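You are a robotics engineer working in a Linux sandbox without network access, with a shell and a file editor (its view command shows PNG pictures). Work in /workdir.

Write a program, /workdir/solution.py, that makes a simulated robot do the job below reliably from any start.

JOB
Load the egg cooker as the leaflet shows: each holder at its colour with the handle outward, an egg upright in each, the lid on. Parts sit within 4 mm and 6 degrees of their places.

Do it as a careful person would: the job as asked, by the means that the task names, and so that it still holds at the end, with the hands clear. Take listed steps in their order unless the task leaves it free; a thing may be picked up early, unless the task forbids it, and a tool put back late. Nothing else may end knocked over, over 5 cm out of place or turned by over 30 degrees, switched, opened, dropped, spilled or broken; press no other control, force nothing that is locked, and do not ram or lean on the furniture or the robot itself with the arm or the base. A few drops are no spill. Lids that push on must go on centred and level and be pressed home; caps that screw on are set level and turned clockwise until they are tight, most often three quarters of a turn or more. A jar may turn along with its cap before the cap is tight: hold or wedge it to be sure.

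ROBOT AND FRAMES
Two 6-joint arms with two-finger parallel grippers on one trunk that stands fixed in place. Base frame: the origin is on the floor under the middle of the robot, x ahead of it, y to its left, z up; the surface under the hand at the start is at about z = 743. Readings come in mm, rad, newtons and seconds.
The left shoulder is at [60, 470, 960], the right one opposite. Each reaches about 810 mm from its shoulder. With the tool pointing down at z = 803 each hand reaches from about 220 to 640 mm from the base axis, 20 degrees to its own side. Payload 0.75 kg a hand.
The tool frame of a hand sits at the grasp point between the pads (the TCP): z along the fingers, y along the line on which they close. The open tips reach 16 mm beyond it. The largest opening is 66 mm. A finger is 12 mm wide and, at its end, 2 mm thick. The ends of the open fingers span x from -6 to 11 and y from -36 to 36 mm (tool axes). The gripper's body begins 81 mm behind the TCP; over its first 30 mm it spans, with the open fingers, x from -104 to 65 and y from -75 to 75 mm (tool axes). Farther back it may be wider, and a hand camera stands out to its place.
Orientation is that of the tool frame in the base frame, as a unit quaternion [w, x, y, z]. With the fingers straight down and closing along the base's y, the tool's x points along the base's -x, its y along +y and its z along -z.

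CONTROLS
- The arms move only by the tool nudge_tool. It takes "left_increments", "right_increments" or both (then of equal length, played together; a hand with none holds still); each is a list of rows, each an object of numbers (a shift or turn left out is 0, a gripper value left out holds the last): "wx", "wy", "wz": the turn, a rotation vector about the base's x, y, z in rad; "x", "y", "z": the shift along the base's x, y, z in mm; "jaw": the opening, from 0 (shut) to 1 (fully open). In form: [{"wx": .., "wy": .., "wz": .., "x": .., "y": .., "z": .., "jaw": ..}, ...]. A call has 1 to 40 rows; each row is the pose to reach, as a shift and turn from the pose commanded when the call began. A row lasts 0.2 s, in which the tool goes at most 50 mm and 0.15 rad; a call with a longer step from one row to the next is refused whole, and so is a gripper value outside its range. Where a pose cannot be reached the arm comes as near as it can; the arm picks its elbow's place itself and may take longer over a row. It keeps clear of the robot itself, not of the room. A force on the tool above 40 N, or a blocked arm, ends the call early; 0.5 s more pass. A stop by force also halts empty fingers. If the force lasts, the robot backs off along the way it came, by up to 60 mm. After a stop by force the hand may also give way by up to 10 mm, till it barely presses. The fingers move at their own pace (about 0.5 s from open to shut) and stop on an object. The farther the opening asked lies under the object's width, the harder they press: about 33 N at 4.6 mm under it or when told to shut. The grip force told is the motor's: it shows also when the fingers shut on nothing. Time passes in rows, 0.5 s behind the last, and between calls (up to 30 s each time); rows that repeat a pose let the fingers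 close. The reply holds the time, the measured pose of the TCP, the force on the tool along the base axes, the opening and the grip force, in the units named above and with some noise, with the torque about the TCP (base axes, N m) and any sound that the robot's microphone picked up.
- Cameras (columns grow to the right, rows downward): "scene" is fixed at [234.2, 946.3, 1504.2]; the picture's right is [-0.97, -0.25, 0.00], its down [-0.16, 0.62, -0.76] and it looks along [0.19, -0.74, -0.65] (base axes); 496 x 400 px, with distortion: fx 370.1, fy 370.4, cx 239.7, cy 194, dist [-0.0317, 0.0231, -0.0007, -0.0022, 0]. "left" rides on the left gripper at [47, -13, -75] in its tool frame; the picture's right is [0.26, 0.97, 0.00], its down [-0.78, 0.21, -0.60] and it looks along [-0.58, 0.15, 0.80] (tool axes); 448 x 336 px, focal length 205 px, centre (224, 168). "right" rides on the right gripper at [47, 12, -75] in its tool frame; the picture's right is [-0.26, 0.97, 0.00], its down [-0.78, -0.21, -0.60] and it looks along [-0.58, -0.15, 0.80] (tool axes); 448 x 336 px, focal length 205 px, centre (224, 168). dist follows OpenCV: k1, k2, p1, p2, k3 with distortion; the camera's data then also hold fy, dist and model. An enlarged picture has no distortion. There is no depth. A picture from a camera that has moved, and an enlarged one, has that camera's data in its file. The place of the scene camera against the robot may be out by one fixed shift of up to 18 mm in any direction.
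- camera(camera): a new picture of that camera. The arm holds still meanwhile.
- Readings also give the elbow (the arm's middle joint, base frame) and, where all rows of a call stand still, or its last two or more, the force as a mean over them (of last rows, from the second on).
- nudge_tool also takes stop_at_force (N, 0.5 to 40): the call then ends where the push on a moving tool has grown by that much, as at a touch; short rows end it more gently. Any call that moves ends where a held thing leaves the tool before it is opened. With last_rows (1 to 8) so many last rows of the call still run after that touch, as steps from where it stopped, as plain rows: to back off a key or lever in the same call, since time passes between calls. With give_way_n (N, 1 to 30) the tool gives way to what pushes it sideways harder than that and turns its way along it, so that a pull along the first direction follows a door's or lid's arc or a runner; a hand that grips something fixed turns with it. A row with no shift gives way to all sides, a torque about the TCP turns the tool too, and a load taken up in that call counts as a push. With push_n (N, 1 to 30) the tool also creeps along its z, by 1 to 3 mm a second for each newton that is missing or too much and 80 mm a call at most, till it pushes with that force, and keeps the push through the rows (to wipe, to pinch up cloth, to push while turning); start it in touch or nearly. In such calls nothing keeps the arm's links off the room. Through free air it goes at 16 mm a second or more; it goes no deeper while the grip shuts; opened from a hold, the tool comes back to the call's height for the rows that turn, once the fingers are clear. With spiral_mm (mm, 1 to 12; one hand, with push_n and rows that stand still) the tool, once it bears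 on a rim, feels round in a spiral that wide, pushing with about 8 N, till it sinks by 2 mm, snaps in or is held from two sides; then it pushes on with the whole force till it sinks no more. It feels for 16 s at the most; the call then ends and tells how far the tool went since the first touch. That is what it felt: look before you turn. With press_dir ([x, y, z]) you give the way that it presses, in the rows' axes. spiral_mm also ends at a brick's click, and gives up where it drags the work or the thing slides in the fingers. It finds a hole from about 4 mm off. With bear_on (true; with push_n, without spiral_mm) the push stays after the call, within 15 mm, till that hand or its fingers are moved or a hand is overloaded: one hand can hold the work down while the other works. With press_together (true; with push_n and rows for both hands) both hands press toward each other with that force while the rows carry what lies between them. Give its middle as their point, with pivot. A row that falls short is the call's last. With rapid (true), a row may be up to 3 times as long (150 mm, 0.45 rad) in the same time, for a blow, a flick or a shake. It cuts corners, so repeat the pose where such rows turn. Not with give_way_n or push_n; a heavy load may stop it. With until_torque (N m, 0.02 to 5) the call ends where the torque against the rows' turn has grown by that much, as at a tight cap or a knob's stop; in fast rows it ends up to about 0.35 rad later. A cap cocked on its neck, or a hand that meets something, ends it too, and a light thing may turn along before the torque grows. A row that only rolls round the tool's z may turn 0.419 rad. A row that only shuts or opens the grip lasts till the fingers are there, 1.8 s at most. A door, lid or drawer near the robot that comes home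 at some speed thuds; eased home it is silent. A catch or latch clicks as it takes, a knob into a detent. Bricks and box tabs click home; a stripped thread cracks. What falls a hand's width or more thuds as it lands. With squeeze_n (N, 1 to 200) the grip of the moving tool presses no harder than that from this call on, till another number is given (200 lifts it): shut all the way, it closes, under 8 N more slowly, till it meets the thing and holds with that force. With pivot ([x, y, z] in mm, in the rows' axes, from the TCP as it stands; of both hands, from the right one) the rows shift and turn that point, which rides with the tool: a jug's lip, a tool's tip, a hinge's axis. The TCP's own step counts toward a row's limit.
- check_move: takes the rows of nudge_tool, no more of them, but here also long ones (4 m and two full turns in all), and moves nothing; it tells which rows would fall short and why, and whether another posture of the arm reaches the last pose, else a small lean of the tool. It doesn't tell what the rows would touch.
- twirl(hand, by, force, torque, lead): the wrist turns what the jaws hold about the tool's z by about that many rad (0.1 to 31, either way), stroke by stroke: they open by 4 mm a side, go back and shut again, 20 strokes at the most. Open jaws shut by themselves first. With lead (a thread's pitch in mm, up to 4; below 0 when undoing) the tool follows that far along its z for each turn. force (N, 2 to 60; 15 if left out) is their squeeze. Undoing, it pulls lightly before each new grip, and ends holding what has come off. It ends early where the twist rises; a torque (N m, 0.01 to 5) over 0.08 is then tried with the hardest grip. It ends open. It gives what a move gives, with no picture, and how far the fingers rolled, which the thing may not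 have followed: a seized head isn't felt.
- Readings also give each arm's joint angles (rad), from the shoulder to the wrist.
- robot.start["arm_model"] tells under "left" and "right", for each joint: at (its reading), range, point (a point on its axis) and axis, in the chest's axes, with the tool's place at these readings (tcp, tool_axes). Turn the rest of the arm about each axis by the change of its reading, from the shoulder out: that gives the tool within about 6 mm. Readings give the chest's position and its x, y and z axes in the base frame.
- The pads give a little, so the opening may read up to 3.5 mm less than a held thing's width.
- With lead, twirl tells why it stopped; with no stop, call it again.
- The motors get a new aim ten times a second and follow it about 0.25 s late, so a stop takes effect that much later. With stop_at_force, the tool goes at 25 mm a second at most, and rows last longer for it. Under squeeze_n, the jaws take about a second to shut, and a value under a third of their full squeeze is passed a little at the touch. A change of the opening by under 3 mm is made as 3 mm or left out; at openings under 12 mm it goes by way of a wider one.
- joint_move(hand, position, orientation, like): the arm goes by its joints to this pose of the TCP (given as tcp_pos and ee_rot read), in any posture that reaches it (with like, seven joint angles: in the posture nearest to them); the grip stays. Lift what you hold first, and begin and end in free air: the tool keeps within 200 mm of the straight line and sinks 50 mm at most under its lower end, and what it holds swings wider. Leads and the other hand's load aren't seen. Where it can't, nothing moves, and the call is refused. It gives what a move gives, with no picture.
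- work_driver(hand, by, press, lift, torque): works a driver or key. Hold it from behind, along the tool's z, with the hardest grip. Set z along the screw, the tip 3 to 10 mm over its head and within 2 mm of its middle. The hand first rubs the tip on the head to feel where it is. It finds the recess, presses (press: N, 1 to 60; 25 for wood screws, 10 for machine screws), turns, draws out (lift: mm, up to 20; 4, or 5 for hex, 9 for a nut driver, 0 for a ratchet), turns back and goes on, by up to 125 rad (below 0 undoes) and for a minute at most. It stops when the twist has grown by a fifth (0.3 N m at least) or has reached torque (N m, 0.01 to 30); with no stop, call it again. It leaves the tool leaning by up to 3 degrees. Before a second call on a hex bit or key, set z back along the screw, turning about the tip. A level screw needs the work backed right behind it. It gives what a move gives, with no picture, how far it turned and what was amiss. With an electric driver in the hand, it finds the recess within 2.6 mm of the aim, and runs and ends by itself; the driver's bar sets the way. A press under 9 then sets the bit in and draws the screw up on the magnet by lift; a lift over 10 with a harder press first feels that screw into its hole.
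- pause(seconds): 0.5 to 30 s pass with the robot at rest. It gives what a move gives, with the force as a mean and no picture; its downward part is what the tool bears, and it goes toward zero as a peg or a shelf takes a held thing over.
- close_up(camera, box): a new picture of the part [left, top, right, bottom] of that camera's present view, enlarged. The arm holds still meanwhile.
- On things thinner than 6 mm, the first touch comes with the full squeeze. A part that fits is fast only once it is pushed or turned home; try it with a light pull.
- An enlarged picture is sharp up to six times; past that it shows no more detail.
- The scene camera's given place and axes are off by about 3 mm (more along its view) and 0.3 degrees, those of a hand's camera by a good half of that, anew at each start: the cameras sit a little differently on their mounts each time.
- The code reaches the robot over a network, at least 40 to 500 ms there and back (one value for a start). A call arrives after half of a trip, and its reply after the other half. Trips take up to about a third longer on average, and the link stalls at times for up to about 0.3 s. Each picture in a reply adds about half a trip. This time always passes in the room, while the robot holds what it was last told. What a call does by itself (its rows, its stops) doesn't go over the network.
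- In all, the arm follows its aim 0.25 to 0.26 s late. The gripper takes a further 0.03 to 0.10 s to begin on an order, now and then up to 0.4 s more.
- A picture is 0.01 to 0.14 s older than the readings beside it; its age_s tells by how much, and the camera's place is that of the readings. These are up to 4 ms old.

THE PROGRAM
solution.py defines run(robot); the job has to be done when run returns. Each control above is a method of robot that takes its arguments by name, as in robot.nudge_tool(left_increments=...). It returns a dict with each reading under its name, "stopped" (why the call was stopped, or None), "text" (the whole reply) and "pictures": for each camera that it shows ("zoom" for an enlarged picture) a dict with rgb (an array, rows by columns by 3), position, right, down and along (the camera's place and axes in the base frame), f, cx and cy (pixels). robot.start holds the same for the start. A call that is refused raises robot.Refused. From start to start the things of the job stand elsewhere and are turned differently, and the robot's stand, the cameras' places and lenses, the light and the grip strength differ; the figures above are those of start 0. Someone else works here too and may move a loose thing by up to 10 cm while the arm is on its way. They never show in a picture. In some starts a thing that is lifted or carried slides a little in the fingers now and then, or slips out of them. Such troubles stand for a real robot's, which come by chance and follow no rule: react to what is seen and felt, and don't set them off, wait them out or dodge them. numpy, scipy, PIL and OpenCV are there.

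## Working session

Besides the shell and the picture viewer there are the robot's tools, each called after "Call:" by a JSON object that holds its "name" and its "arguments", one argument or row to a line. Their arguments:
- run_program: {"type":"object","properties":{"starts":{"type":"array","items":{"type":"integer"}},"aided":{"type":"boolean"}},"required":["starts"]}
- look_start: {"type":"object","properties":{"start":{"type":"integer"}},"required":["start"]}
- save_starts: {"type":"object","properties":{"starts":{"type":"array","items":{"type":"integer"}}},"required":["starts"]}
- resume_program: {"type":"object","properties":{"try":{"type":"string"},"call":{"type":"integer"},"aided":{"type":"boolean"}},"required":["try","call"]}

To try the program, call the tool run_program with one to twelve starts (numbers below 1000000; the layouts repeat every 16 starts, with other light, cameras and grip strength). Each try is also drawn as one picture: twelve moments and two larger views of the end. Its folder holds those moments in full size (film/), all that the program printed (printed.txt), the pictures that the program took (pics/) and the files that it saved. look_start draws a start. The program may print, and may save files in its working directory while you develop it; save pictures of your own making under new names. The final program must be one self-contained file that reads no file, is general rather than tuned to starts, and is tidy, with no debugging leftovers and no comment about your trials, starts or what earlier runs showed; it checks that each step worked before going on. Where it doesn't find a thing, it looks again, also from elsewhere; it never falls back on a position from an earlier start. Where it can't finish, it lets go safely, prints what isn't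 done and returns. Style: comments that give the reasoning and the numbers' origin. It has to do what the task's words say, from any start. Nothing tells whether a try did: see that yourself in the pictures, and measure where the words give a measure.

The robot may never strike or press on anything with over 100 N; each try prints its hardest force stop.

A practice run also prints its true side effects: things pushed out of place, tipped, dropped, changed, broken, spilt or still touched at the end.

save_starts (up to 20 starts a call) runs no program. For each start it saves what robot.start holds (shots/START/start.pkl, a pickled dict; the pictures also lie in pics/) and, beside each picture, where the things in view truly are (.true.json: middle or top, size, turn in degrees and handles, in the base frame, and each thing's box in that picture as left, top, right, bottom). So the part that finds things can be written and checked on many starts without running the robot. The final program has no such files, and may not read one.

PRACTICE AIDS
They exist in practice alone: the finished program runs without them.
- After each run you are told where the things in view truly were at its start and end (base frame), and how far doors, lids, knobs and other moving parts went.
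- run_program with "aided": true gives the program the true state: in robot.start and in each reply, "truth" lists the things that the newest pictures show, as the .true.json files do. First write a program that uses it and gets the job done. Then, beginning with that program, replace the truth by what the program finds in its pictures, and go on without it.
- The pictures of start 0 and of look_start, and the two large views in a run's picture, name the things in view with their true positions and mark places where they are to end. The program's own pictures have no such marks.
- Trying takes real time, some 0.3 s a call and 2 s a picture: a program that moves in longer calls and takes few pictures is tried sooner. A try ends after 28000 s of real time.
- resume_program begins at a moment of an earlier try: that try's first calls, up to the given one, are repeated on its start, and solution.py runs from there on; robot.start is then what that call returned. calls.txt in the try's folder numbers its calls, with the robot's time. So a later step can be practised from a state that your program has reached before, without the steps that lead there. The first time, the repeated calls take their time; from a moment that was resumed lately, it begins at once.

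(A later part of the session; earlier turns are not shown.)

```bash
cd /workdir; cat parts/4_belief.py parts/7_look.py
```

```text
# ------------------------------------------------------------------------------ what is where

class Belief:
    """A Kalman filter over the errors of all frames, six numbers to a frame."""

    def __init__(self):
        self.errors = np.zeros(0)
        self.covariance = np.zeros((0, 0))

    def new_slot(self):
        self.errors = np.pad(self.errors, (0, 6))
        self.covariance = np.pad(self.covariance, (0, 6))
        return np.arange(len(self.errors) - 6, len(self.errors))

    def predict(self, camera, frame):
        """The frame's pose as the camera should see it, and its derivatives by the errors."""
        expected = inv(camera.pose) @ frame.pose
        slopes = np.zeros((6, len(self.errors)))
        for index in np.union1d(camera.slots(), frame.slots()):
            self.errors[index] += 1e-5
            slopes[:, index] = untwist(inv(camera.pose @ expected) @ frame.pose) / 1e-5
            self.errors[index] -= 1e-5
        return expected, slopes

    def correct(self, slopes, spread, step, information):
        """Take in a fit that moved a predicted pose with covariance `spread` by `step`."""
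        gain = self.covariance @ slopes.T @ inv(spread)
        self.errors += gain @ step
        self.covariance -= gain @ (spread - inv(inv(spread) + information)) @ gain.T
        self.covariance = (self.covariance + self.covariance.T) / 2


def doubt(level, height, tilt, yaw):
    """Standard deviations of a pose's six numbers, from mm and degrees."""
    return np.array([level, level, height, tilt * DEG, tilt * DEG, yaw * DEG])


class Frame:
    """A pose relative to a parent frame (None for the base), with an error that is estimated."""

    def __init__(self, belief, parent, base, deviation):
        self.belief, self.slot = belief, belief.new_slot()
        self.parent, self.base = parent, base
        self.fade(0, deviation)

    @property
    def local(self):
        return self.base @ twist(self.belief.errors[self.slot])

    @property
    def pose(self):
        return self.parent.pose @ self.local if self.parent else self.local

    def slots(self):
        return np.r_[self.parent.slots(), self.slot] if self.parent else self.slot

    def attach(self, parent, pose):
        """From now on the frame rides on `parent`, starting from `pose` in the base frame."""
        self.parent, self.base = parent, inv(parent.pose) @ pose
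        self.fade(0, np.zeros(6))

    def loosen(self, deviation, axes=None):
        """Add doubt, along and about its own axes or those of another pose in the base frame."""
        axes = np.eye(4) if axes is None else inv(self.pose) @ axes
        turn, lever = axes[:3, :3], np.cross(axes[:3, 3], axes[:3, :3].T).T
        factor = np.block([[turn, lever], [0 * turn, turn]]) * deviation
        self.belief.covariance[np.ix_(self.slot, self.slot)] += factor @ factor.T

    def fade(self, kept, deviation):
        """Forget the error's estimate but for the share `kept`."""
        self.belief.errors[self.slot] *= kept
        self.belief.covariance[self.slot] *= kept
        self.belief.covariance[:, self.slot] *= kept
        self.loosen(np.sqrt(1 - kept ** 2) * deviation)


class Thing(Frame):
    def __init__(self, shape, parent, pose):
        super().__init__(parent.belief, parent, inv(parent.pose) @ pose, np.zeros(6))
        self.shape = shape
        self.votes = Counter()  # a holder's colour as the pictures have shown it
        self.tries = 0          # how often the robot has set about moving it

    @property
    def colour(self):
        return max(self.votes, key=self.votes.get, default=None)

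    @property
    def in_cooker(self):
        support = self.parent
        return isinstance(support, Thing) and (support.shape is COOKER or support.in_cooker)

    @property
    def middle(self):
        return moved(self.pose, self.shape.corners).mean(0)

    def surroundings(self, margin):
        """The corners of a box round the thing."""
        corners = moved(self.pose, self.shape.corners)
        return corners + margin * np.sign(corners - self.middle)

    def __str__(self):
        return f"{self.colour} holder" if self.colour else NAMES[self.shape]


WORK_AREA = (190, -720, 950, 860)   # x and y from and to: what the arms reach, and a little more
FIT_NOISE = doubt(0.2, 0.3, 0.15, 0.1)  # what the models' own errors leave open in one picture
# How far a thing may slide, in the tool's axes: mainly along the pads and round the closing line.
SLIDE = np.array([3, 0.2, 3, 1.5 * DEG, 6 * DEG, 1 * DEG])
# Shares of samples that lie on an edge.  A true fit has 0.6 even in a poor picture, but a wide
# search finds as much in clutter.  Beyond a clean fit there is no need to search on.
GOOD_FIT, SURE_FIT, CLEAN_FIT = 0.55, 0.7, 0.88


def handle_colour(view, pose, blockers):
    handle = KNOB + lattice((-3, 3), (-2, 2), (-6, 0, 6))
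    ring = circle(0, 0, RING, 23, 12)[:, :3]
    return colour_name(*(view.colour(moved(pose, points), blockers) for points in (handle, ring)))


class World:
    """The things found so far, and the means to find and follow them in pictures."""

    def __init__(self):
        self.belief = Belief()
        self.table = Frame(self.belief, None, shift(z=743), doubt(0, 10, 0, 0))
        self.things = []
        self.vacated = {}   # shape: the place from which such a thing has last gone

    def all(self, shape):
        return [thing for thing in self.things if thing.shape is shape]

    @property
    def height(self):
        return self.table.pose[2, 3]

    def forget(self, thing):
        debug_say("forget", thing, thing.pose[:3, 3])  # DEBUG
        self.things.remove(thing)
        self.vacated[thing.shape] = np.r_[thing.middle[:2], self.height]

    def blockers(self, view, but=None):
        back = inv(view.camera.pose)
        return [(thing.shape, back @ thing.pose) for thing in self.things if thing is not but]

    def share_in_view(self, view, thing):
        pose = inv(view.camera.pose) @ thing.pose
        return (len(view.visible(thing.shape, pose, self.blockers(view, thing)))
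                / len(thing.shape.seen_from(inv(pose)[:3, 3])))

    def match(self, view, thing, seek=True):
        """Fit the thing to a picture.  Returns the fit's merit (0 if the thing is not there, 1 for
        a clean fit just where expected), the pose, and the arguments for correcting the belief."""
        expected, slopes = self.belief.predict(view.camera, thing)
        spread = slopes @ self.belief.covariance @ slopes.T + np.diag(FIT_NOISE ** 2)
        # Distance comes from apparent size, which blur and bevels falsify by about 0.15 mm a side.
        sight = inv(expected)[:3, 3] * 0.15 / thing.shape.radius
        spread[:3, :3] += np.outer(sight, sight)
        blockers, fits = self.blockers(view, thing), []
        restarts = view.seek(thing.shape, expected, spread, blockers) if seek else ()
        for start in itertools.chain([expected], restarts):
            pose, information, quality, hits = view.fit(thing.shape, start, expected, spread, blockers)
            step = untwist(inv(expected) @ pose)
            surprise = step @ inv(spread) @ step    # 6 is usual for six numbers
            merit = quality ** 2 * np.exp(-surprise / 25)
            fits.append((merit * hits ** 0.5, merit, quality, hits, surprise, pose, step, information))
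            if len(fits) > 1 and quality > CLEAN_FIT:
                break
        _, merit, quality, hits, surprise, pose, step, information = max(fits, key=lambda fit: fit[0])
        debug_fit(view, thing, pose, blockers, quality, hits, step, surprise)  # DEBUG
        needed = SURE_FIT if len(fits) > 4 and thing.shape is COOKER else GOOD_FIT
        good = quality >= needed and hits >= 20 and surprise < 40
        return good * merit, pose, (slopes, spread, step, information)

    def observe(self, view, thing, nudged=False, seek=True):
        """Correct all estimates by a picture of the thing; False if it is not where expected.

        With `nudged` it may have been pushed or have slid a little, if that fits clearly better.
        """
        merit, pose, correction = self.match(view, thing, seek)
        if nudged and merit < 0.6:
            before = self.belief.covariance.copy()
            if thing.parent is self.table and tilt_of(thing.pose) < 5 * DEG:
                thing.loosen(doubt(6, 0, 0, 6))
            elif thing.parent is self.table or thing.in_cooker:
                thing.loosen(doubt(4, 4, 5, 5), shift(*thing.middle))
            else:
                thing.loosen(SLIDE, thing.parent.pose @ shift(*TIP))
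            loose = self.match(view, thing)
            if merit < 0.6 * loose[0]:
                merit, pose, correction = loose
            else:
                self.belief.covariance = before
        if merit:
            self.belief.correct(*correction)
        if merit and thing.shape is HOLDER and not thing.tries:     # later the hand shades it
            name = handle_colour(view, pose, self.blockers(view, thing))
            thing.votes.update({name: view.focal / pose[2, 3]} if name else {})
        return merit > 0

    def candidates(self, view, shape, rest, area):
        """Places and turns on the table at which the picture resembles the shape, best first."""
        back, skin = inv(view.camera.pose), moved(rest, shape.skin)
        radius = norm(skin[:, :2], axis=1).max()
        period = shape.period if rest is shape.rests[0] else 2 * np.pi
        step = 4 if radius < 60 else 6
        yaws = np.arange(0, period or 1e-3, 1.5 * step / radius)
        if shape in (LEAFLET, COOKER):      # their print faces the robot, more or less
            yaws = yaws[np.sin(yaws) < (-0.6 if shape is LEAFLET else 0)]
        side = 24 * step    # within a patch this wide the shape shows the same edges
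        offsets = lattice(*[np.arange(0, side, step) - side / 2] * 2, [0])
        found = []
        for x, y in lattice(np.arange(area[0], area[2], side), np.arange(area[1], area[3], side)):
            middle = np.array([x + side / 2, y + side / 2, self.height])
            places = middle + offsets
            usable = view.is_free(moved(back, places + (0, 0, min(skin[:, 2].max(), 30))))
            for thing in self.things:
                if {thing.shape, shape} != {EGG, BOARD}:
                    local = moved(inv(thing.pose), places + (0, 0, 10))
                    usable &= ((local < thing.shape.low) | (local > thing.shape.high)).any(1)
            if not usable.any():
                continue
            places, slides = places[usable], np.float32(offsets[usable] @ back[:3, :3].T)
            for yaw in yaws:
                pose = back @ flat(*middle, yaw) @ rest
                edges = shape.seen_from(inv(pose)[:3, 3], 1 + len(shape.edges) // 100)
                points = np.repeat(slides[:, None], len(edges), 1)
                points += np.float32(moved(pose, edges[:, :3]))
                blur = 0.55 * step * view.focal / max(pose[2, 3], 100)
                scores = view.agreement(pose, edges, points, blur)
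                found += [(scores[k], *places[k], yaw)
                          for k in np.argsort(-scores)[:2 if period else 60]]
        chosen = []
        for _, x, y, z, yaw in sorted(found, reverse=True)[:3000]:
            if all(np.hypot(x - a, y - b) > 2.5 * step
                   or abs(wrapped(yaw - c, period or 1)) * radius > 5 * step for a, b, c in chosen):
                chosen.append((x, y, yaw))
                yield back @ flat(x, y, z, yaw) @ rest

    def discover(self, view, shape, wanted, area):
        """Add up to `wanted` things of this shape that are on the table and not yet known.

        Toppled ones are looked for as well once such a thing has gone from where it was.
        """
        fits, blockers = [], self.blockers(view)
        for rest in shape.rests[:None if shape in self.vacated else 1]:
            deviation = doubt(8, 4, 0.3, 8) if rest is shape.rests[0] else doubt(7, 7, 6, 6)
            spread = np.diag(deviation ** 2)
            for pose in itertools.islice(self.candidates(view, shape, rest, area), 8 + 8 * wanted):
                start = next(view.seek(shape, pose, spread / 6, blockers), pose)
                pose, _, quality, hits = view.fit(shape, start, pose, spread, blockers)
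                fits.append((quality ** 2 * hits, pose, spread, rest))
        for _, pose, spread, rest in sorted(fits, key=lambda fit: -fit[0]):
            # Those taken meanwhile may hide parts of this one, so it is judged anew.
            pose, _, quality, hits = view.fit(shape, pose, pose, spread / 9, self.blockers(view))
            needed = 0.3 * len(shape.seen_from(inv(pose)[:3, 3]))
            debug_cand(view, shape, pose, quality, hits, needed)  # DEBUG
            if hits >= needed and quality >= (SURE_FIT if hits < 150 else GOOD_FIT):
                wanted -= self.admit(view, shape, rest, pose)
            if not wanted:
                break

    def admit(self, view, shape, rest, pose):
        """Make a thing of a fit if its colour is right and its place is free."""
        blockers, height = self.blockers(view), self.height
        found, upright = view.camera.pose @ pose @ inv(rest), rest is shape.rests[0]
        deviation = doubt(30, 0.3, 0.1, 10) if upright else doubt(30, 2, 4, 10)
        taken = [None] + [thing.colour for thing in self.things]
        if shape is HOLDER and handle_colour(view, pose, blockers) in taken:
            return False
        if shape is EGG:
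            shell = view.colour(moved(pose, lattice((-8, 0, 8), (-8, 0, 8), (26, 38))), blockers)
            if shell is None or shell[0] < 80 or shell[0] < 1.15 * shell[2]:   # brown and lit
                return False
            if any((np.abs((inv(board.pose) @ found)[:2, 3]) < BOARD.high[:2]).all()
                   for board in self.all(BOARD)):
                height += EGG_IN_BOARD if upright else 2 * EGG_IN_BOARD
                if EGG in self.vacated:     # after a fall it may lean in its hole
                    deviation = doubt(30, 2, 12, 10)
        eye = view.camera.pose[:3, 3]   # slide it along the line of sight onto what it stands on
        place = eye + (found[:3, 3] - eye) * (height - eye[2]) / (found[2, 3] - eye[2])
        standing = flat(*place, yaw_of(found)) @ rest
        others = [thing for thing in self.things if {thing.shape, shape} != {EGG, BOARD}]
        middle = moved(standing, shape.corners).mean(0)
        if (clearance(moved(standing, shape.skin)[None], others)[0] < -4
                or any(norm(thing.middle - middle) < 30 for thing in others)):
            return False
        thing = Thing(shape, self.table, standing)
        thing.loosen(deviation, shift(*middle))
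        if not self.observe(view, thing, seek=False):
            return False
        self.things.append(thing)
        debug_say("found", thing, thing.middle, round(tilt_of(thing.pose) / DEG))  # DEBUG
        return True


def clearance(points, things, limit=25.0):
    """For each set of points, its least distance from the things' solids, up to `limit`."""
    flat_points = points.reshape(-1, 3)
    x, y, z = columns = np.ascontiguousarray(flat_points.T, np.float32)
    lowest, highest = columns.min(1), columns.max(1)
    nearest = np.full(len(flat_points), limit, np.float32)
    for shape, pose in [(thing.shape, thing.pose) for thing in things] + [(PEDESTAL, np.eye(4))]:
        corners = moved(pose, shape.corners)
        low, high = corners.min(0) - limit, corners.max(0) + limit
        if (low < highest).all() and (high > lowest).all():
            near = np.flatnonzero((z < high[2]) & (x > low[0]) & (x < high[0])
                                  & (y > low[1]) & (y < high[1]))
            nearest[near] = np.minimum(nearest[near],
                                       shape.distance(moved(inv(pose), flat_points[near])))
    return nearest.reshape(points.shape[:-1]).min(-1)


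# ------------------------------------------------------------------------------------- looking

WANTED = {COOKER: 1, LEAFLET: 1, GUARD: 1, GRID: 1, LID: 1, BOARD: 1, EGG: 6, HOLDER: 6}
CELLS = [(x, side) for side in SIDES for x in COLUMNS]
COLOURS = ("black", "white", "blue", "green", "yellow", "red")  # as the leaflet takes them
SPOTS = lattice(np.arange(230, 860, 40), np.arange(-560, 780, 40), [0])     # for searching


class Lookout:
    """Finds the things and keeps track of them, with the scene's and the hands' cameras."""

    def __init__(self, robot, planner):
        self.planner, self.world, self.arms = planner, planner.world, planner.arms
        self.scene = Camera(robot, "scene", self.world.belief, None, doubt(10, 10, 0.3, 0.3))
        self.unseen = np.ones(len(SPOTS))   # the chance that a thing there has been overlooked

    def overview(self, points, per_mm):
        """The scene camera's picture of the points, without what the arms hide."""
        view = self.scene.view(points, per_mm)
        for arm in self.arms:
            arm.hide(view)
        return view

    def tour(self, point, count, arms=None):
        """Pictures of a point by the nearest hand, from postures that differ widely."""
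        for arm in sorted(arms or self.arms, key=lambda arm: norm(arm.shoulder - point)):
            postures = self.planner.viewpoints(arm, point)
            postures = postures[np.abs(postures[:, 5]) < 2.4]
            if len(postures):
                novelty = np.full(len(postures), np.inf)
                for _ in range(count):
                    posture = postures[novelty.argmax()]
                    novelty = np.minimum(novelty, norm(postures - posture, axis=1))
                    self.planner.travel(arm, posture, 66)
                    yield arm.look()
                return

    def take_in(self, view, but=None):
        """Correct the estimates by all that a picture shows; returns what it should show but
        does not."""
        absent = []
        for thing in self.planner.others(but):
            share = self.world.share_in_view(view, thing) if thing.shape is not LEAFLET else 0
            seen = share > 0.2 and self.world.observe(view, thing)
            per_mm = view.focal / norm(thing.middle - view.camera.pose[:3, 3])
            if not seen and share > 0.7 and per_mm > 0.4:
                debug_say("absent", thing, round(share, 2), round(norm(view.camera.pose[:3, 3] - thing.middle)))  # DEBUG
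                absent.append(thing)
        return absent

    def confirm(self, view, thing):
        """Whether the thing is seen.  What is round it comes first, since that fixes the camera."""
        self.take_in(view, thing)
        return self.world.observe(view, thing, nudged=True)

    def look_again(self, thing):
        """Look for the thing from other sides, and forget it if it is not there.

        Only the table is searched for forgotten things, so in the cooker each look is wider.
        """
        for view in self.tour(thing.middle, 6 if thing.in_cooker else 2):
            if self.confirm(view, thing):
                return True
            thing.loosen(thing.in_cooker * doubt(4, 5, 10, 6), shift(*thing.middle))
        self.world.forget(thing)
        return False

    def tell_ends(self, egg):
        """A lying egg looks much the same end for end, so enlarged pictures have to tell."""
        ends = np.array([np.eye(4), shift(z=EGG.high[2]) @ about("y", np.pi)])
        hits, spread = np.zeros(2), np.diag(doubt(2, 2, 5, 5) ** 2)
        for view in self.tour(egg.middle, 3):
            self.take_in(view)
            view = view.camera.view(egg.surroundings(8), 3)
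            hits += [view.fit(EGG, pose, pose, spread, self.world.blockers(view, egg))[3]
                     for pose in inv(view.camera.pose) @ egg.pose @ ends]
        debug_say("ends", hits)  # DEBUG
        if hits.argmax():
            egg.attach(egg.parent, egg.pose @ ends[1])
            egg.loosen(doubt(5, 2, 4, 8), shift(*egg.middle))

    def read_marks(self, view, cooker):
        """The colours that a picture shows on the rim, as votes: [colour, cell]."""
        pose, blockers = inv(view.camera.pose) @ cooker.pose, self.world.blockers(view, cooker)
        names = []
        for x, side in CELLS:
            mark, metal = (view.colour(moved(pose @ shift(x, side * MARK_ROW, RIM),
                                             lattice(along, (-2, 2), [0])), blockers)
                           for along in ((-10, -3, 3, 10), (-28, -23, 23, 28)))
            names.append(colour_name(mark, metal))
        return np.array([[name == colour for name in names] for colour in COLOURS])

    def missing(self):
        return [shape for shape, count in WANTED.items() if len(self.world.all(shape)) < count]

    def take_stock(self, view, spot=None):
        """Round a spot, or else everywhere: forget what has gone, and find what is missing."""
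        world = self.world
        area = WORK_AREA if spot is None else np.r_[spot[:2] - 190, spot[:2] + 190]
        for thing in self.take_in(view):
            inside = (thing.middle[:2] > area[:2]).all() and (thing.middle[:2] < area[2:]).all()
            loose = thing.parent is world.table and thing.shape is not COOKER
            if inside and loose and not world.observe(view, thing, nudged=True):
                world.forget(thing)
        for shape in self.missing():
            world.discover(view, shape, WANTED[shape] - len(world.all(shape)), area)
        plain = ((SPOTS[:, :2] - 30 > area[:2]) & (SPOTS[:, :2] + 30 < area[2:])).all(1)
        for corner in lattice((-25, 25), (-25, 25), [world.height + 10]):
            plain &= view.shows(SPOTS + corner, world)
        self.unseen[plain] *= 0.2

    def survey(self):
        self.planner.park()
        self.unseen[:] = 1
        heights = self.world.height + np.array([-8, 157])
        self.take_stock(self.overview(lattice(WORK_AREA[::2], WORK_AREA[1::2], heights), 1.0))

    def likely_spots(self):
        """How likely each spot is to hold a missing thing, before any looking."""
        spots = SPOTS + (0, 0, self.world.height + 30)
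        gaps = clearance(spots[:, None], self.world.things, 300)
        middle = np.mean([thing.middle for thing in self.world.things] + [spots.mean(0)], 0)
        chances = np.exp(-norm((spots - middle) / (300, 500, np.inf), axis=1) ** 2)
        hints = [self.world.vacated[shape] for shape in self.missing() if shape in self.world.vacated]
        hints += [board.middle for board in self.world.all(BOARD) if EGG in self.missing()]
        for hint in hints:
            chances += 8 * np.exp(-(norm(spots - hint, axis=1) / 130) ** 2)
        return chances * (gaps > 5)

    def search(self):
        """Look with the hands for what is still missing."""
        nearness = np.exp(-(norm(SPOTS[:, None] - SPOTS, axis=2) / 70) ** 2)
        for _ in range(14):
            if not self.missing():
                break
            best = (nearness @ (self.unseen * self.likely_spots())).argmax()
            spot = SPOTS[best] + (0, 0, self.world.height + 20)
            debug_say("search", spot, [NAMES[s] for s in self.missing()])  # DEBUG
            self.unseen[nearness[best] > 0.4] *= 0.3    # even if no hand gets a view of it
            for view in self.tour(spot, 2):
                self.take_stock(view, spot)
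                if not self.missing():
                    break
```

```bash
cd /workdir; cat parts/6_plan.py
```

```text
# ------------------------------------------------------------------------------------ planning

def pinch(tips, width, azimuths, cost=0.0, beyond=0.0, leans=range(-78, 79, 6), rolls=(0,)):
    """Grasps round one place of the finger tips' middle: records of tool pose, width and cost.

    The fingers close along one of the `azimuths` and reach `beyond` that place.  The tool leans
    about the closing line by one of the `leans`, and across it by one of the `rolls` (degrees).
    """
    azimuth, lean, roll = lattice(azimuths, leans, rolls).T * DEG
    grasps = np.zeros(len(lean), [("pose", float, (4, 4)), ("width", float), ("cost", float)])
    grasps["pose"] = (shift(*tips) @ about("z", azimuth) @ about("x", roll)
                      @ about("y", np.pi + lean) @ shift(z=beyond) @ shift(*-TIP))
    grasps["width"] = width
    grasps["cost"] = cost + np.minimum((np.c_[lean / 40, roll / 18] / DEG) ** 2, 4).sum(1)
    return grasps


def egg_pinch(short, roll):
    """Grasps of an egg whose finger tips end so many mm short of its waist, if they hold.

    At the upper tip the shell slopes by 2.1 degrees a mm and by nearly half the roll.  The pads'
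    friction bears a slope of about 25 degrees.
    """
    slope = 2.1 * (short - 3) + 0.45 * abs(roll)
    width = 43 + (roll / 20) ** 2 - (short - 3) ** 2 / 20
    return pinch((0, 0, EGG_WAIST + short / 2), width, [0] if slope < 21.5 else [],
                 2 + (max(slope - 10, 0) / 5) ** 3, -short / 2, range(-48, 49, 6), [roll])


def by_the_tips(shape, pinches):
    """Those of the grasps in which nothing but the finger tips touches the thing."""
    grasps = np.concatenate(pinches)
    skin = moved(grasps["pose"], hand_skin(grasps["width"] + 10))
    return grasps[shape.distance(skin.reshape(-1, 3)).reshape(len(grasps), -1).min(1) > 1.5]


GRASPS = {shape: by_the_tips(shape, pinches) for shape, pinches in {
    GUARD: [pinch((0, 0, 20), 4, [0]), pinch((0, 0, 22), 44, [90], 3)],
    GRID: [pinch((0, 0, 36), 4, [0]), pinch((0, 0, 40), 44, [90], 3, 4)]
    + [pinch((11 * side, 0, 41), 4, [0], 2) for side in SIDES],
    # A handle's broad faces give the safer hold: its narrow ones are mostly rounding.
    HOLDER: [pinch(KNOB - (0, 0, 2), 12, [0, 180], 0, 4),
             pinch(KNOB - (0, 0, 2), 18, [90, 270], 1.5, 4)],
    LID: [pinch((0, 0, 24), 22, range(0, 180, 15), 0, 4)],
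    EGG: [pinch((0, 0, EGG_WAIST), 43, [0], 0, 5),
          pinch((0, 0, EGG_WAIST + 1), 43, [0], 1, 2, range(-48, 49, 6), range(-12, 13, 6))],
}.items()}
# Spare grasps for tight spots: a grid by a pair of its walls; a holder by its plates, or its handle
# higher up or a little askew; an egg aslant and above its waist, for a far corner cell.
SPARE_GRASPS = {shape: by_the_tips(shape, pinches) for shape, pinches in {
    GRID: [pinch((35 * side, 37, 14), 16, [90, 270], 6) for side in SIDES]
    + [pinch((68, 0, 14), 24, [0, 180], 6)],
    HOLDER: [pinch((0, 0, RING - 1), 50, range(0, 360, 90), 5, 3, range(-180, 180, 10))]
    + [pinch((17 * i, 17 * j, RING / 2), RING, [0], 2, 0, range(-180, 180, 12), (-90, 90))
       for i in SIDES for j in SIDES]
    + [pinch(KNOB + (0, 0, up), width, np.add(faces, skew), cost + abs(skew) / 3, 4)
       for width, faces, cost in ((12, (0, 180), 1.5), (18, (90, 270), 3))
       for up, skew in ((4, 0), (0, -6), (0, 6))],
    EGG: [egg_pinch(short, roll) for short in (3, 6, 8.5, 10, 11.5) for roll in range(-36, 37, 3)],
}.items()}
WIDE_GAP, NARROW_GAP = 24.0, 6.0    # fingers wider than a thing: with room enough, and at least
REGRASP = 2.5   # what setting a thing down and taking it anew costs in itself


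class Place:
    """Where a thing stands or is to stand, relative to the frame that carries it.

    The last `depth` mm of the way there are a close fit, whose mouth may be set off a little.
    Above them the thing keeps `aside`.
    """

    def __init__(self, shape, parent, local, depth=0.0, aside=(0, 0, 0)):
        self.shape, self.parent, self.local, self.depth = shape, parent, local, depth
        self.in_cooker = isinstance(parent, Thing)
        self.gap = NARROW_GAP * (1 if self.in_cooker else 2)
        self.mouth, self.aside = np.zeros(3), parent.pose[:3, :3] @ aside
        under = PEDESTAL.high[0] + 15 - moved(self.pose, shape.corners)[:, 0].min()
        self.aside[0] += max(under, 0)

    @property
    def pose(self):
        return self.parent.pose @ self.local

    def turns(self):
        """The turns about z with which the thing stands there just as well."""
        step = self.shape.period or (5 if self.in_cooker else 15) * DEG
        return about("z", np.arange(0, 359 * DEG, step))

    def error(self, thing):
        """How far the thing's middle is from its place there, in mm, and its turn in degrees."""
        middle = shift(z=self.shape.high[2] / 2)
        pose = inv(self.pose @ middle) @ thing.pose @ middle
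        yaw = wrapped(yaw_of(pose), self.shape.period) if self.shape.period else 0
        return untwist(pose @ about("z", yaw - yaw_of(pose))) / doubt(1, 1, 1, 1)


class Planner:
    """Chooses grasps and ways that the arms can reach and that keep clear of all known things."""

    def __init__(self, world, arms):
        self.world, self.arms = world, arms

    def others(self, thing):
        return [other for other in self.world.things if thing not in (other, other.parent)]

    def cruise(self):
        """The height at which things pass over all but the leaflet, even if not yet found."""
        carried = next((arm.held for arm in self.arms if arm.held), None)
        tops = [thing.surroundings(0)[:, 2].max() for thing in self.others(carried)
                if thing.shape is not LEAFLET]
        unknown = HOLDER if self.world.all(LEAFLET) else LEAFLET
        return 22 + max(tops + [self.world.height + unknown.high[2]])

    def way_up(self, arm, tools, place):
        """The tool poses along which a held thing leaves its place: [..., step, pose]."""
        first = place.depth + 10
        last = max(self.cruise() - place.pose[2, 3], first + 12)
        rises = np.r_[0, first, np.linspace(first + 8, last, 5)]
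        aside = np.outer(rises > first, place.aside)
        poses = shift(aside[:, 0], aside[:, 1], rises) @ tools[..., None, :, :]
        poses[..., 2:, :, :] = arm.drawn_in(poses[..., 2:, :, :], REACH + (4 if arm.held else 0))
        return poses

    def way_back(self, arm, tools):
        """The tool poses along which the empty hand leaves a grasp: back, then up."""
        back = tools[..., None, :, :] @ shift(z=-np.array([0.0, 20, 45]))
        last = back[..., 2:, :, :]
        rise = np.maximum(self.cruise() + 20 - last[..., 2, 3], 20) * (0.4, 1)
        return np.concatenate([back, arm.drawn_in(shift(z=rise) @ last)], -3)

    def access(self, arm, thing, place, holds, widths):
        """The cost of taking or leaving the thing at the place: [turn, hold].

        Once the thing is in the hand, the reserves that the plan kept may be used up.
        """
        reserve, least = (0.2, -3) if arm.held else (1, -1)
        tools = place.pose @ place.turns()[:, None] @ holds
        costs, others = np.full(tools.shape[:2], np.inf), self.others(thing)
        turn, hold = np.nonzero(arm.allows(arm.inverse(tools), reserve))
        if not len(turn):
            return costs
        back, up = self.way_back(arm, tools[turn, hold]), self.way_up(arm, tools[turn, hold], place)
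        joints = arm.inverse(np.concatenate([back, up], 1))
        gaps = np.repeat([place.gap, 0], [back.shape[1], up.shape[1]])
        room = np.where(arm.allows(joints, reserve).all(1), 25.0, -np.inf)
        for step, gap in enumerate(gaps):
            alive = np.flatnonzero(room > least)
            for some in (alive[k:k + 400] for k in range(0, len(alive), 400)):  # to save memory
                room[some] = np.minimum(
                    room[some], arm.room(joints[some, step], widths[hold[some]] + gap, others))
        # Where the arm has to draw in as it lifts, the thing needs room beside its straight way.
        poses = up[:, 2:] @ inv(holds)[hold, None]
        sway = norm(poses[..., :2, 3] - place.pose[:2, 3] - place.aside[:2], axis=-1)
        check = (sway > 1) & (room > least)[:, None]
        if check.any():
            check[check] = clearance(moved(poses[check], thing.shape.skin), others) < 6 + least
            room[check.any(1)] = -np.inf
        # The hand follows its path to within about 3 mm, so coming closer than 8 mm has a cost.  So
        # has a nearly straight elbow, with which the hand creeps by as much while the fingers work.
        risks = (np.maximum(8 - room, 0) / 3.6) ** 3 + (0.42 / (joints[:, 0, 2] - BEND + 1e-3)) ** 3
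        costs[turn, hold] = np.where(room > least, risks, np.inf)
        return costs

    def options(self, thing, place, grasps):
        """The cost of each grasp at the place, and the best turn for it: [arm, grasp] each."""
        costs = np.array([self.access(arm, thing, place, grasps["pose"], grasps["width"])
                          for arm in self.arms])
        return costs.min(1) + grasps["cost"] / 2, costs.argmin(1)

    def grasps_for(self, thing, places):
        """The usual grasps, and the best of the spare ones where the usual ones do poorly."""
        grasps, spare = GRASPS[thing.shape], SPARE_GRASPS.get(thing.shape)
        for place in places:
            if spare is not None and self.options(thing, place, grasps)[0].min() > 4:
                costs = self.options(thing, place, spare)[0].min(0)
                grasps = np.concatenate([grasps, spare[np.argsort(costs)[:30]]])
        return grasps

    def widest_gap(self, arm, thing, tool, width):
        """How much wider than the thing the fingers have room to open at a grasp."""
        gaps, others = np.linspace(NARROW_GAP, WIDE_GAP, 7), self.others(thing)
        joints = arm.inverse(self.way_back(arm, tool)[:3])
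        roomy = [arm.room(joints, width + gap, others).min() > 3 for gap in gaps]
        return max(gaps[np.logical_and.accumulate(roomy)], default=NARROW_GAP)

    def blindness(self, arm, shape, grasps):
        """A cost for each grasp in which the hand's camera sees too little to aim the thing."""
        if shape is EGG:    # it sits right before the camera in every grasp
            return np.zeros(len(grasps))
        camera = arm.camera
        view = View(np.zeros((*camera.size[::-1], 3)), camera.focal, camera.centre, camera)
        arm.hide(view, grasps["width"][0])
        seen = [len(view.visible(shape, pose, [])) for pose in inv(grasps["pose"] @ camera.local)]
        return (np.maximum(90 - np.array(seen), 0) / 22) ** 2

    def free_spots(self, thing):
        """A few roomy spots on the table at which the thing can be set down and taken anew."""
        others, radius = self.others(thing), norm(thing.shape.high - thing.shape.low) / 2
        spots = lattice(np.arange(200, 620, 15), np.arange(-450, 600, 15), [self.world.height])
        room = clearance(spots[:, None] + lattice([0], [0], (3, 20, 60, 100)), others, 200) - radius
        reaches = np.array([norm(spots[:, :2] - arm.shoulder[:2], axis=1) for arm in self.arms])
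        chosen = []
        for reach in [reaches.max(0)] * 3 + [reaches.min(0)] * 2:   # for both arms, then for either
            cost = (np.maximum(reach - 540, 0) + 2 * np.maximum(60 - room, 0)
                    + 0.05 * norm(spots - thing.pose[:3, 3], axis=1))
            cost[room < 15] = np.inf
            for spot in chosen:
                cost[norm(spots - spot, axis=1) < 55] = np.inf
            if np.isfinite(cost.min()):
                chosen.append(spots[cost.argmin()])
        return chosen

    def stops(self, thing):
        """Places on the table for the thing: upright, and lying too if it lies now."""
        rests = thing.shape.rests
        lying = max(rests, key=lambda rest: rest[2, :3] @ thing.pose[2, :3])
        for spot in self.free_spots(thing):
            for yaw in np.arange(0, 360, 30) * DEG:
                if yaw < (thing.shape.period or 1e-3):
                    yield Place(thing.shape, self.world.table, flat(*spot[:2], 0, yaw))
                if lying is not rests[0]:
                    yield Place(thing.shape, self.world.table, flat(*spot[:2], 0, yaw) @ lying)

    def first_leg(self, thing, start, goal):
        """How to move the thing next: the arm, the grasp, and the goal or a place on the way."""
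        grasps = self.grasps_for(thing, (start, goal))
        taking, turns = self.options(thing, start, grasps)
        blind = [self.blindness(arm, thing.shape, grasps) for arm in self.arms]
        places, leaving = [goal], self.options(thing, goal, grasps)[0][None] + blind
        costs = taking + leaving
        for stop in self.stops(thing):
            if not costs.min() > taking.min() + leaving[0].min() + REGRASP + 1:
                break
            places.append(stop)
            leaving = np.vstack([leaving, self.options(thing, stop, grasps)[0][None]])
            onward = np.r_[0, np.full(len(places) - 1, np.inf)][:, None, None]
            for _ in range(3):  # the cost from each stop on, by way of up to three in all
                legs = leaving[1:] + (leaving + onward).min(0)
                onward[1:] = REGRASP + legs.min((1, 2), keepdims=True)
            costs = taking + leaving + onward
        if not np.isfinite(costs.min()):
            debug_say("no way", taking.min(1), leaving[0].min(1))  # DEBUG
            raise Trouble(f"no hand can bring the {thing} to its place")
        target, arm, index = np.unravel_index(costs.argmin(), costs.shape)
        grasp = grasps[index].copy()
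        debug_plan(self, thing, taking, leaving, costs, places, target, arm, grasp)  # DEBUG
        grasp["pose"] = start.turns()[turns[arm, index]] @ grasp["pose"]
        return self.arms[arm], grasp, places[target]

    def route(self, arm, goal):
        """Joint angles to pass on the way to `goal`, so that the hand and its load stay clear."""
        others, ends = self.others(arm.held), np.array([arm.joints, goal])
        routes = [[arm.joints, goal]]
        for rise, reach in lattice((30, 70, 130), (REACH, 520, 440)):
            raised = arm.inverse(arm.drawn_in(shift(z=rise) @ arm.forward(ends)[0], reach))
            routes.append([arm.joints, *np.clip(raised, LOWEST + RESERVE, HIGHEST - RESERVE), goal])
        rooms = []
        for route in routes:
            joints = np.vstack([np.linspace(a, b, 3 + int(np.abs(b - a) @ (30, 30, 25, 12, 12, 6)))
                                for a, b in zip(route, route[1:])])
            room = arm.room(joints, 66.0, others)
            if arm.held:
                skin = moved(arm.forward(joints)[0] @ arm.held.local, arm.held.shape.skin)
                room = np.minimum.reduce([room, clearance(skin, others),
                                          skin[..., 2].min(1) - self.world.height])
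            rooms.append(room.min())
            if rooms[-1] > min(18, room[0] - 2, room[-1] - 2):
                return route[1:]
        if max(rooms) < 4:
            raise Trouble(f"the {arm.side} arm has no clear way")
        return routes[int(np.argmax(rooms))][1:]

    def viewpoints(self, arm, point):
        """Safe joint angles at which the hand's camera sees the point above its fingers."""
        azimuth, lean, roll, distance = lattice(
            np.arange(0, 360, 30) * DEG, np.array([12, 28, 44, 58]) * DEG,
            np.arange(0, 360, 45) * DEG, (240, 330, 440)).T
        eyes = shift(*point) @ about("z", azimuth) @ about("y", np.pi - lean) @ shift(z=-distance)
        tools = eyes @ about("z", roll) @ about("x", -20 * DEG) @ inv(arm.camera.local)
        joints = arm.inverse(tools)
        x, y, z = tools[:, :3, 3].T     # the hand stays over the table and away from its shoulder
        good = (arm.allows(joints) & (z > self.cruise() + 40) & (tools[:, 2, 2] < -0.5) & (x > 200)
                & (np.abs(y) < 680) & (norm(tools[:, :2, 3] - arm.shoulder[:2], axis=1) > 220))
        if good.any():
            good[good] = arm.room(joints[good], 66.0, self.world.things) >= 25
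        for thing in self.world.all(COOKER) + self.world.all(LEAFLET):
            back = inv(thing.pose)
            good &= ~thing.shape.hides(moved(back, eyes[:, :3, 3]), moved(back, point)[0], 0)
        costs = distance / 100 + 3 * lean + np.abs(joints[:, 5]) / 2
        return joints[good][np.argsort(costs[good], kind="stable")]

    def park(self, but=None):
        for arm in self.arms:
            if arm is not but and norm(arm.joints - arm.parked) > 0.3:
                arm.follow(self.route(arm, arm.parked), 36)

    def travel(self, arm, joints, opening=None):
        self.park(but=arm)
        arm.follow(self.route(arm, joints), 25 if arm.held else 36, opening)
```

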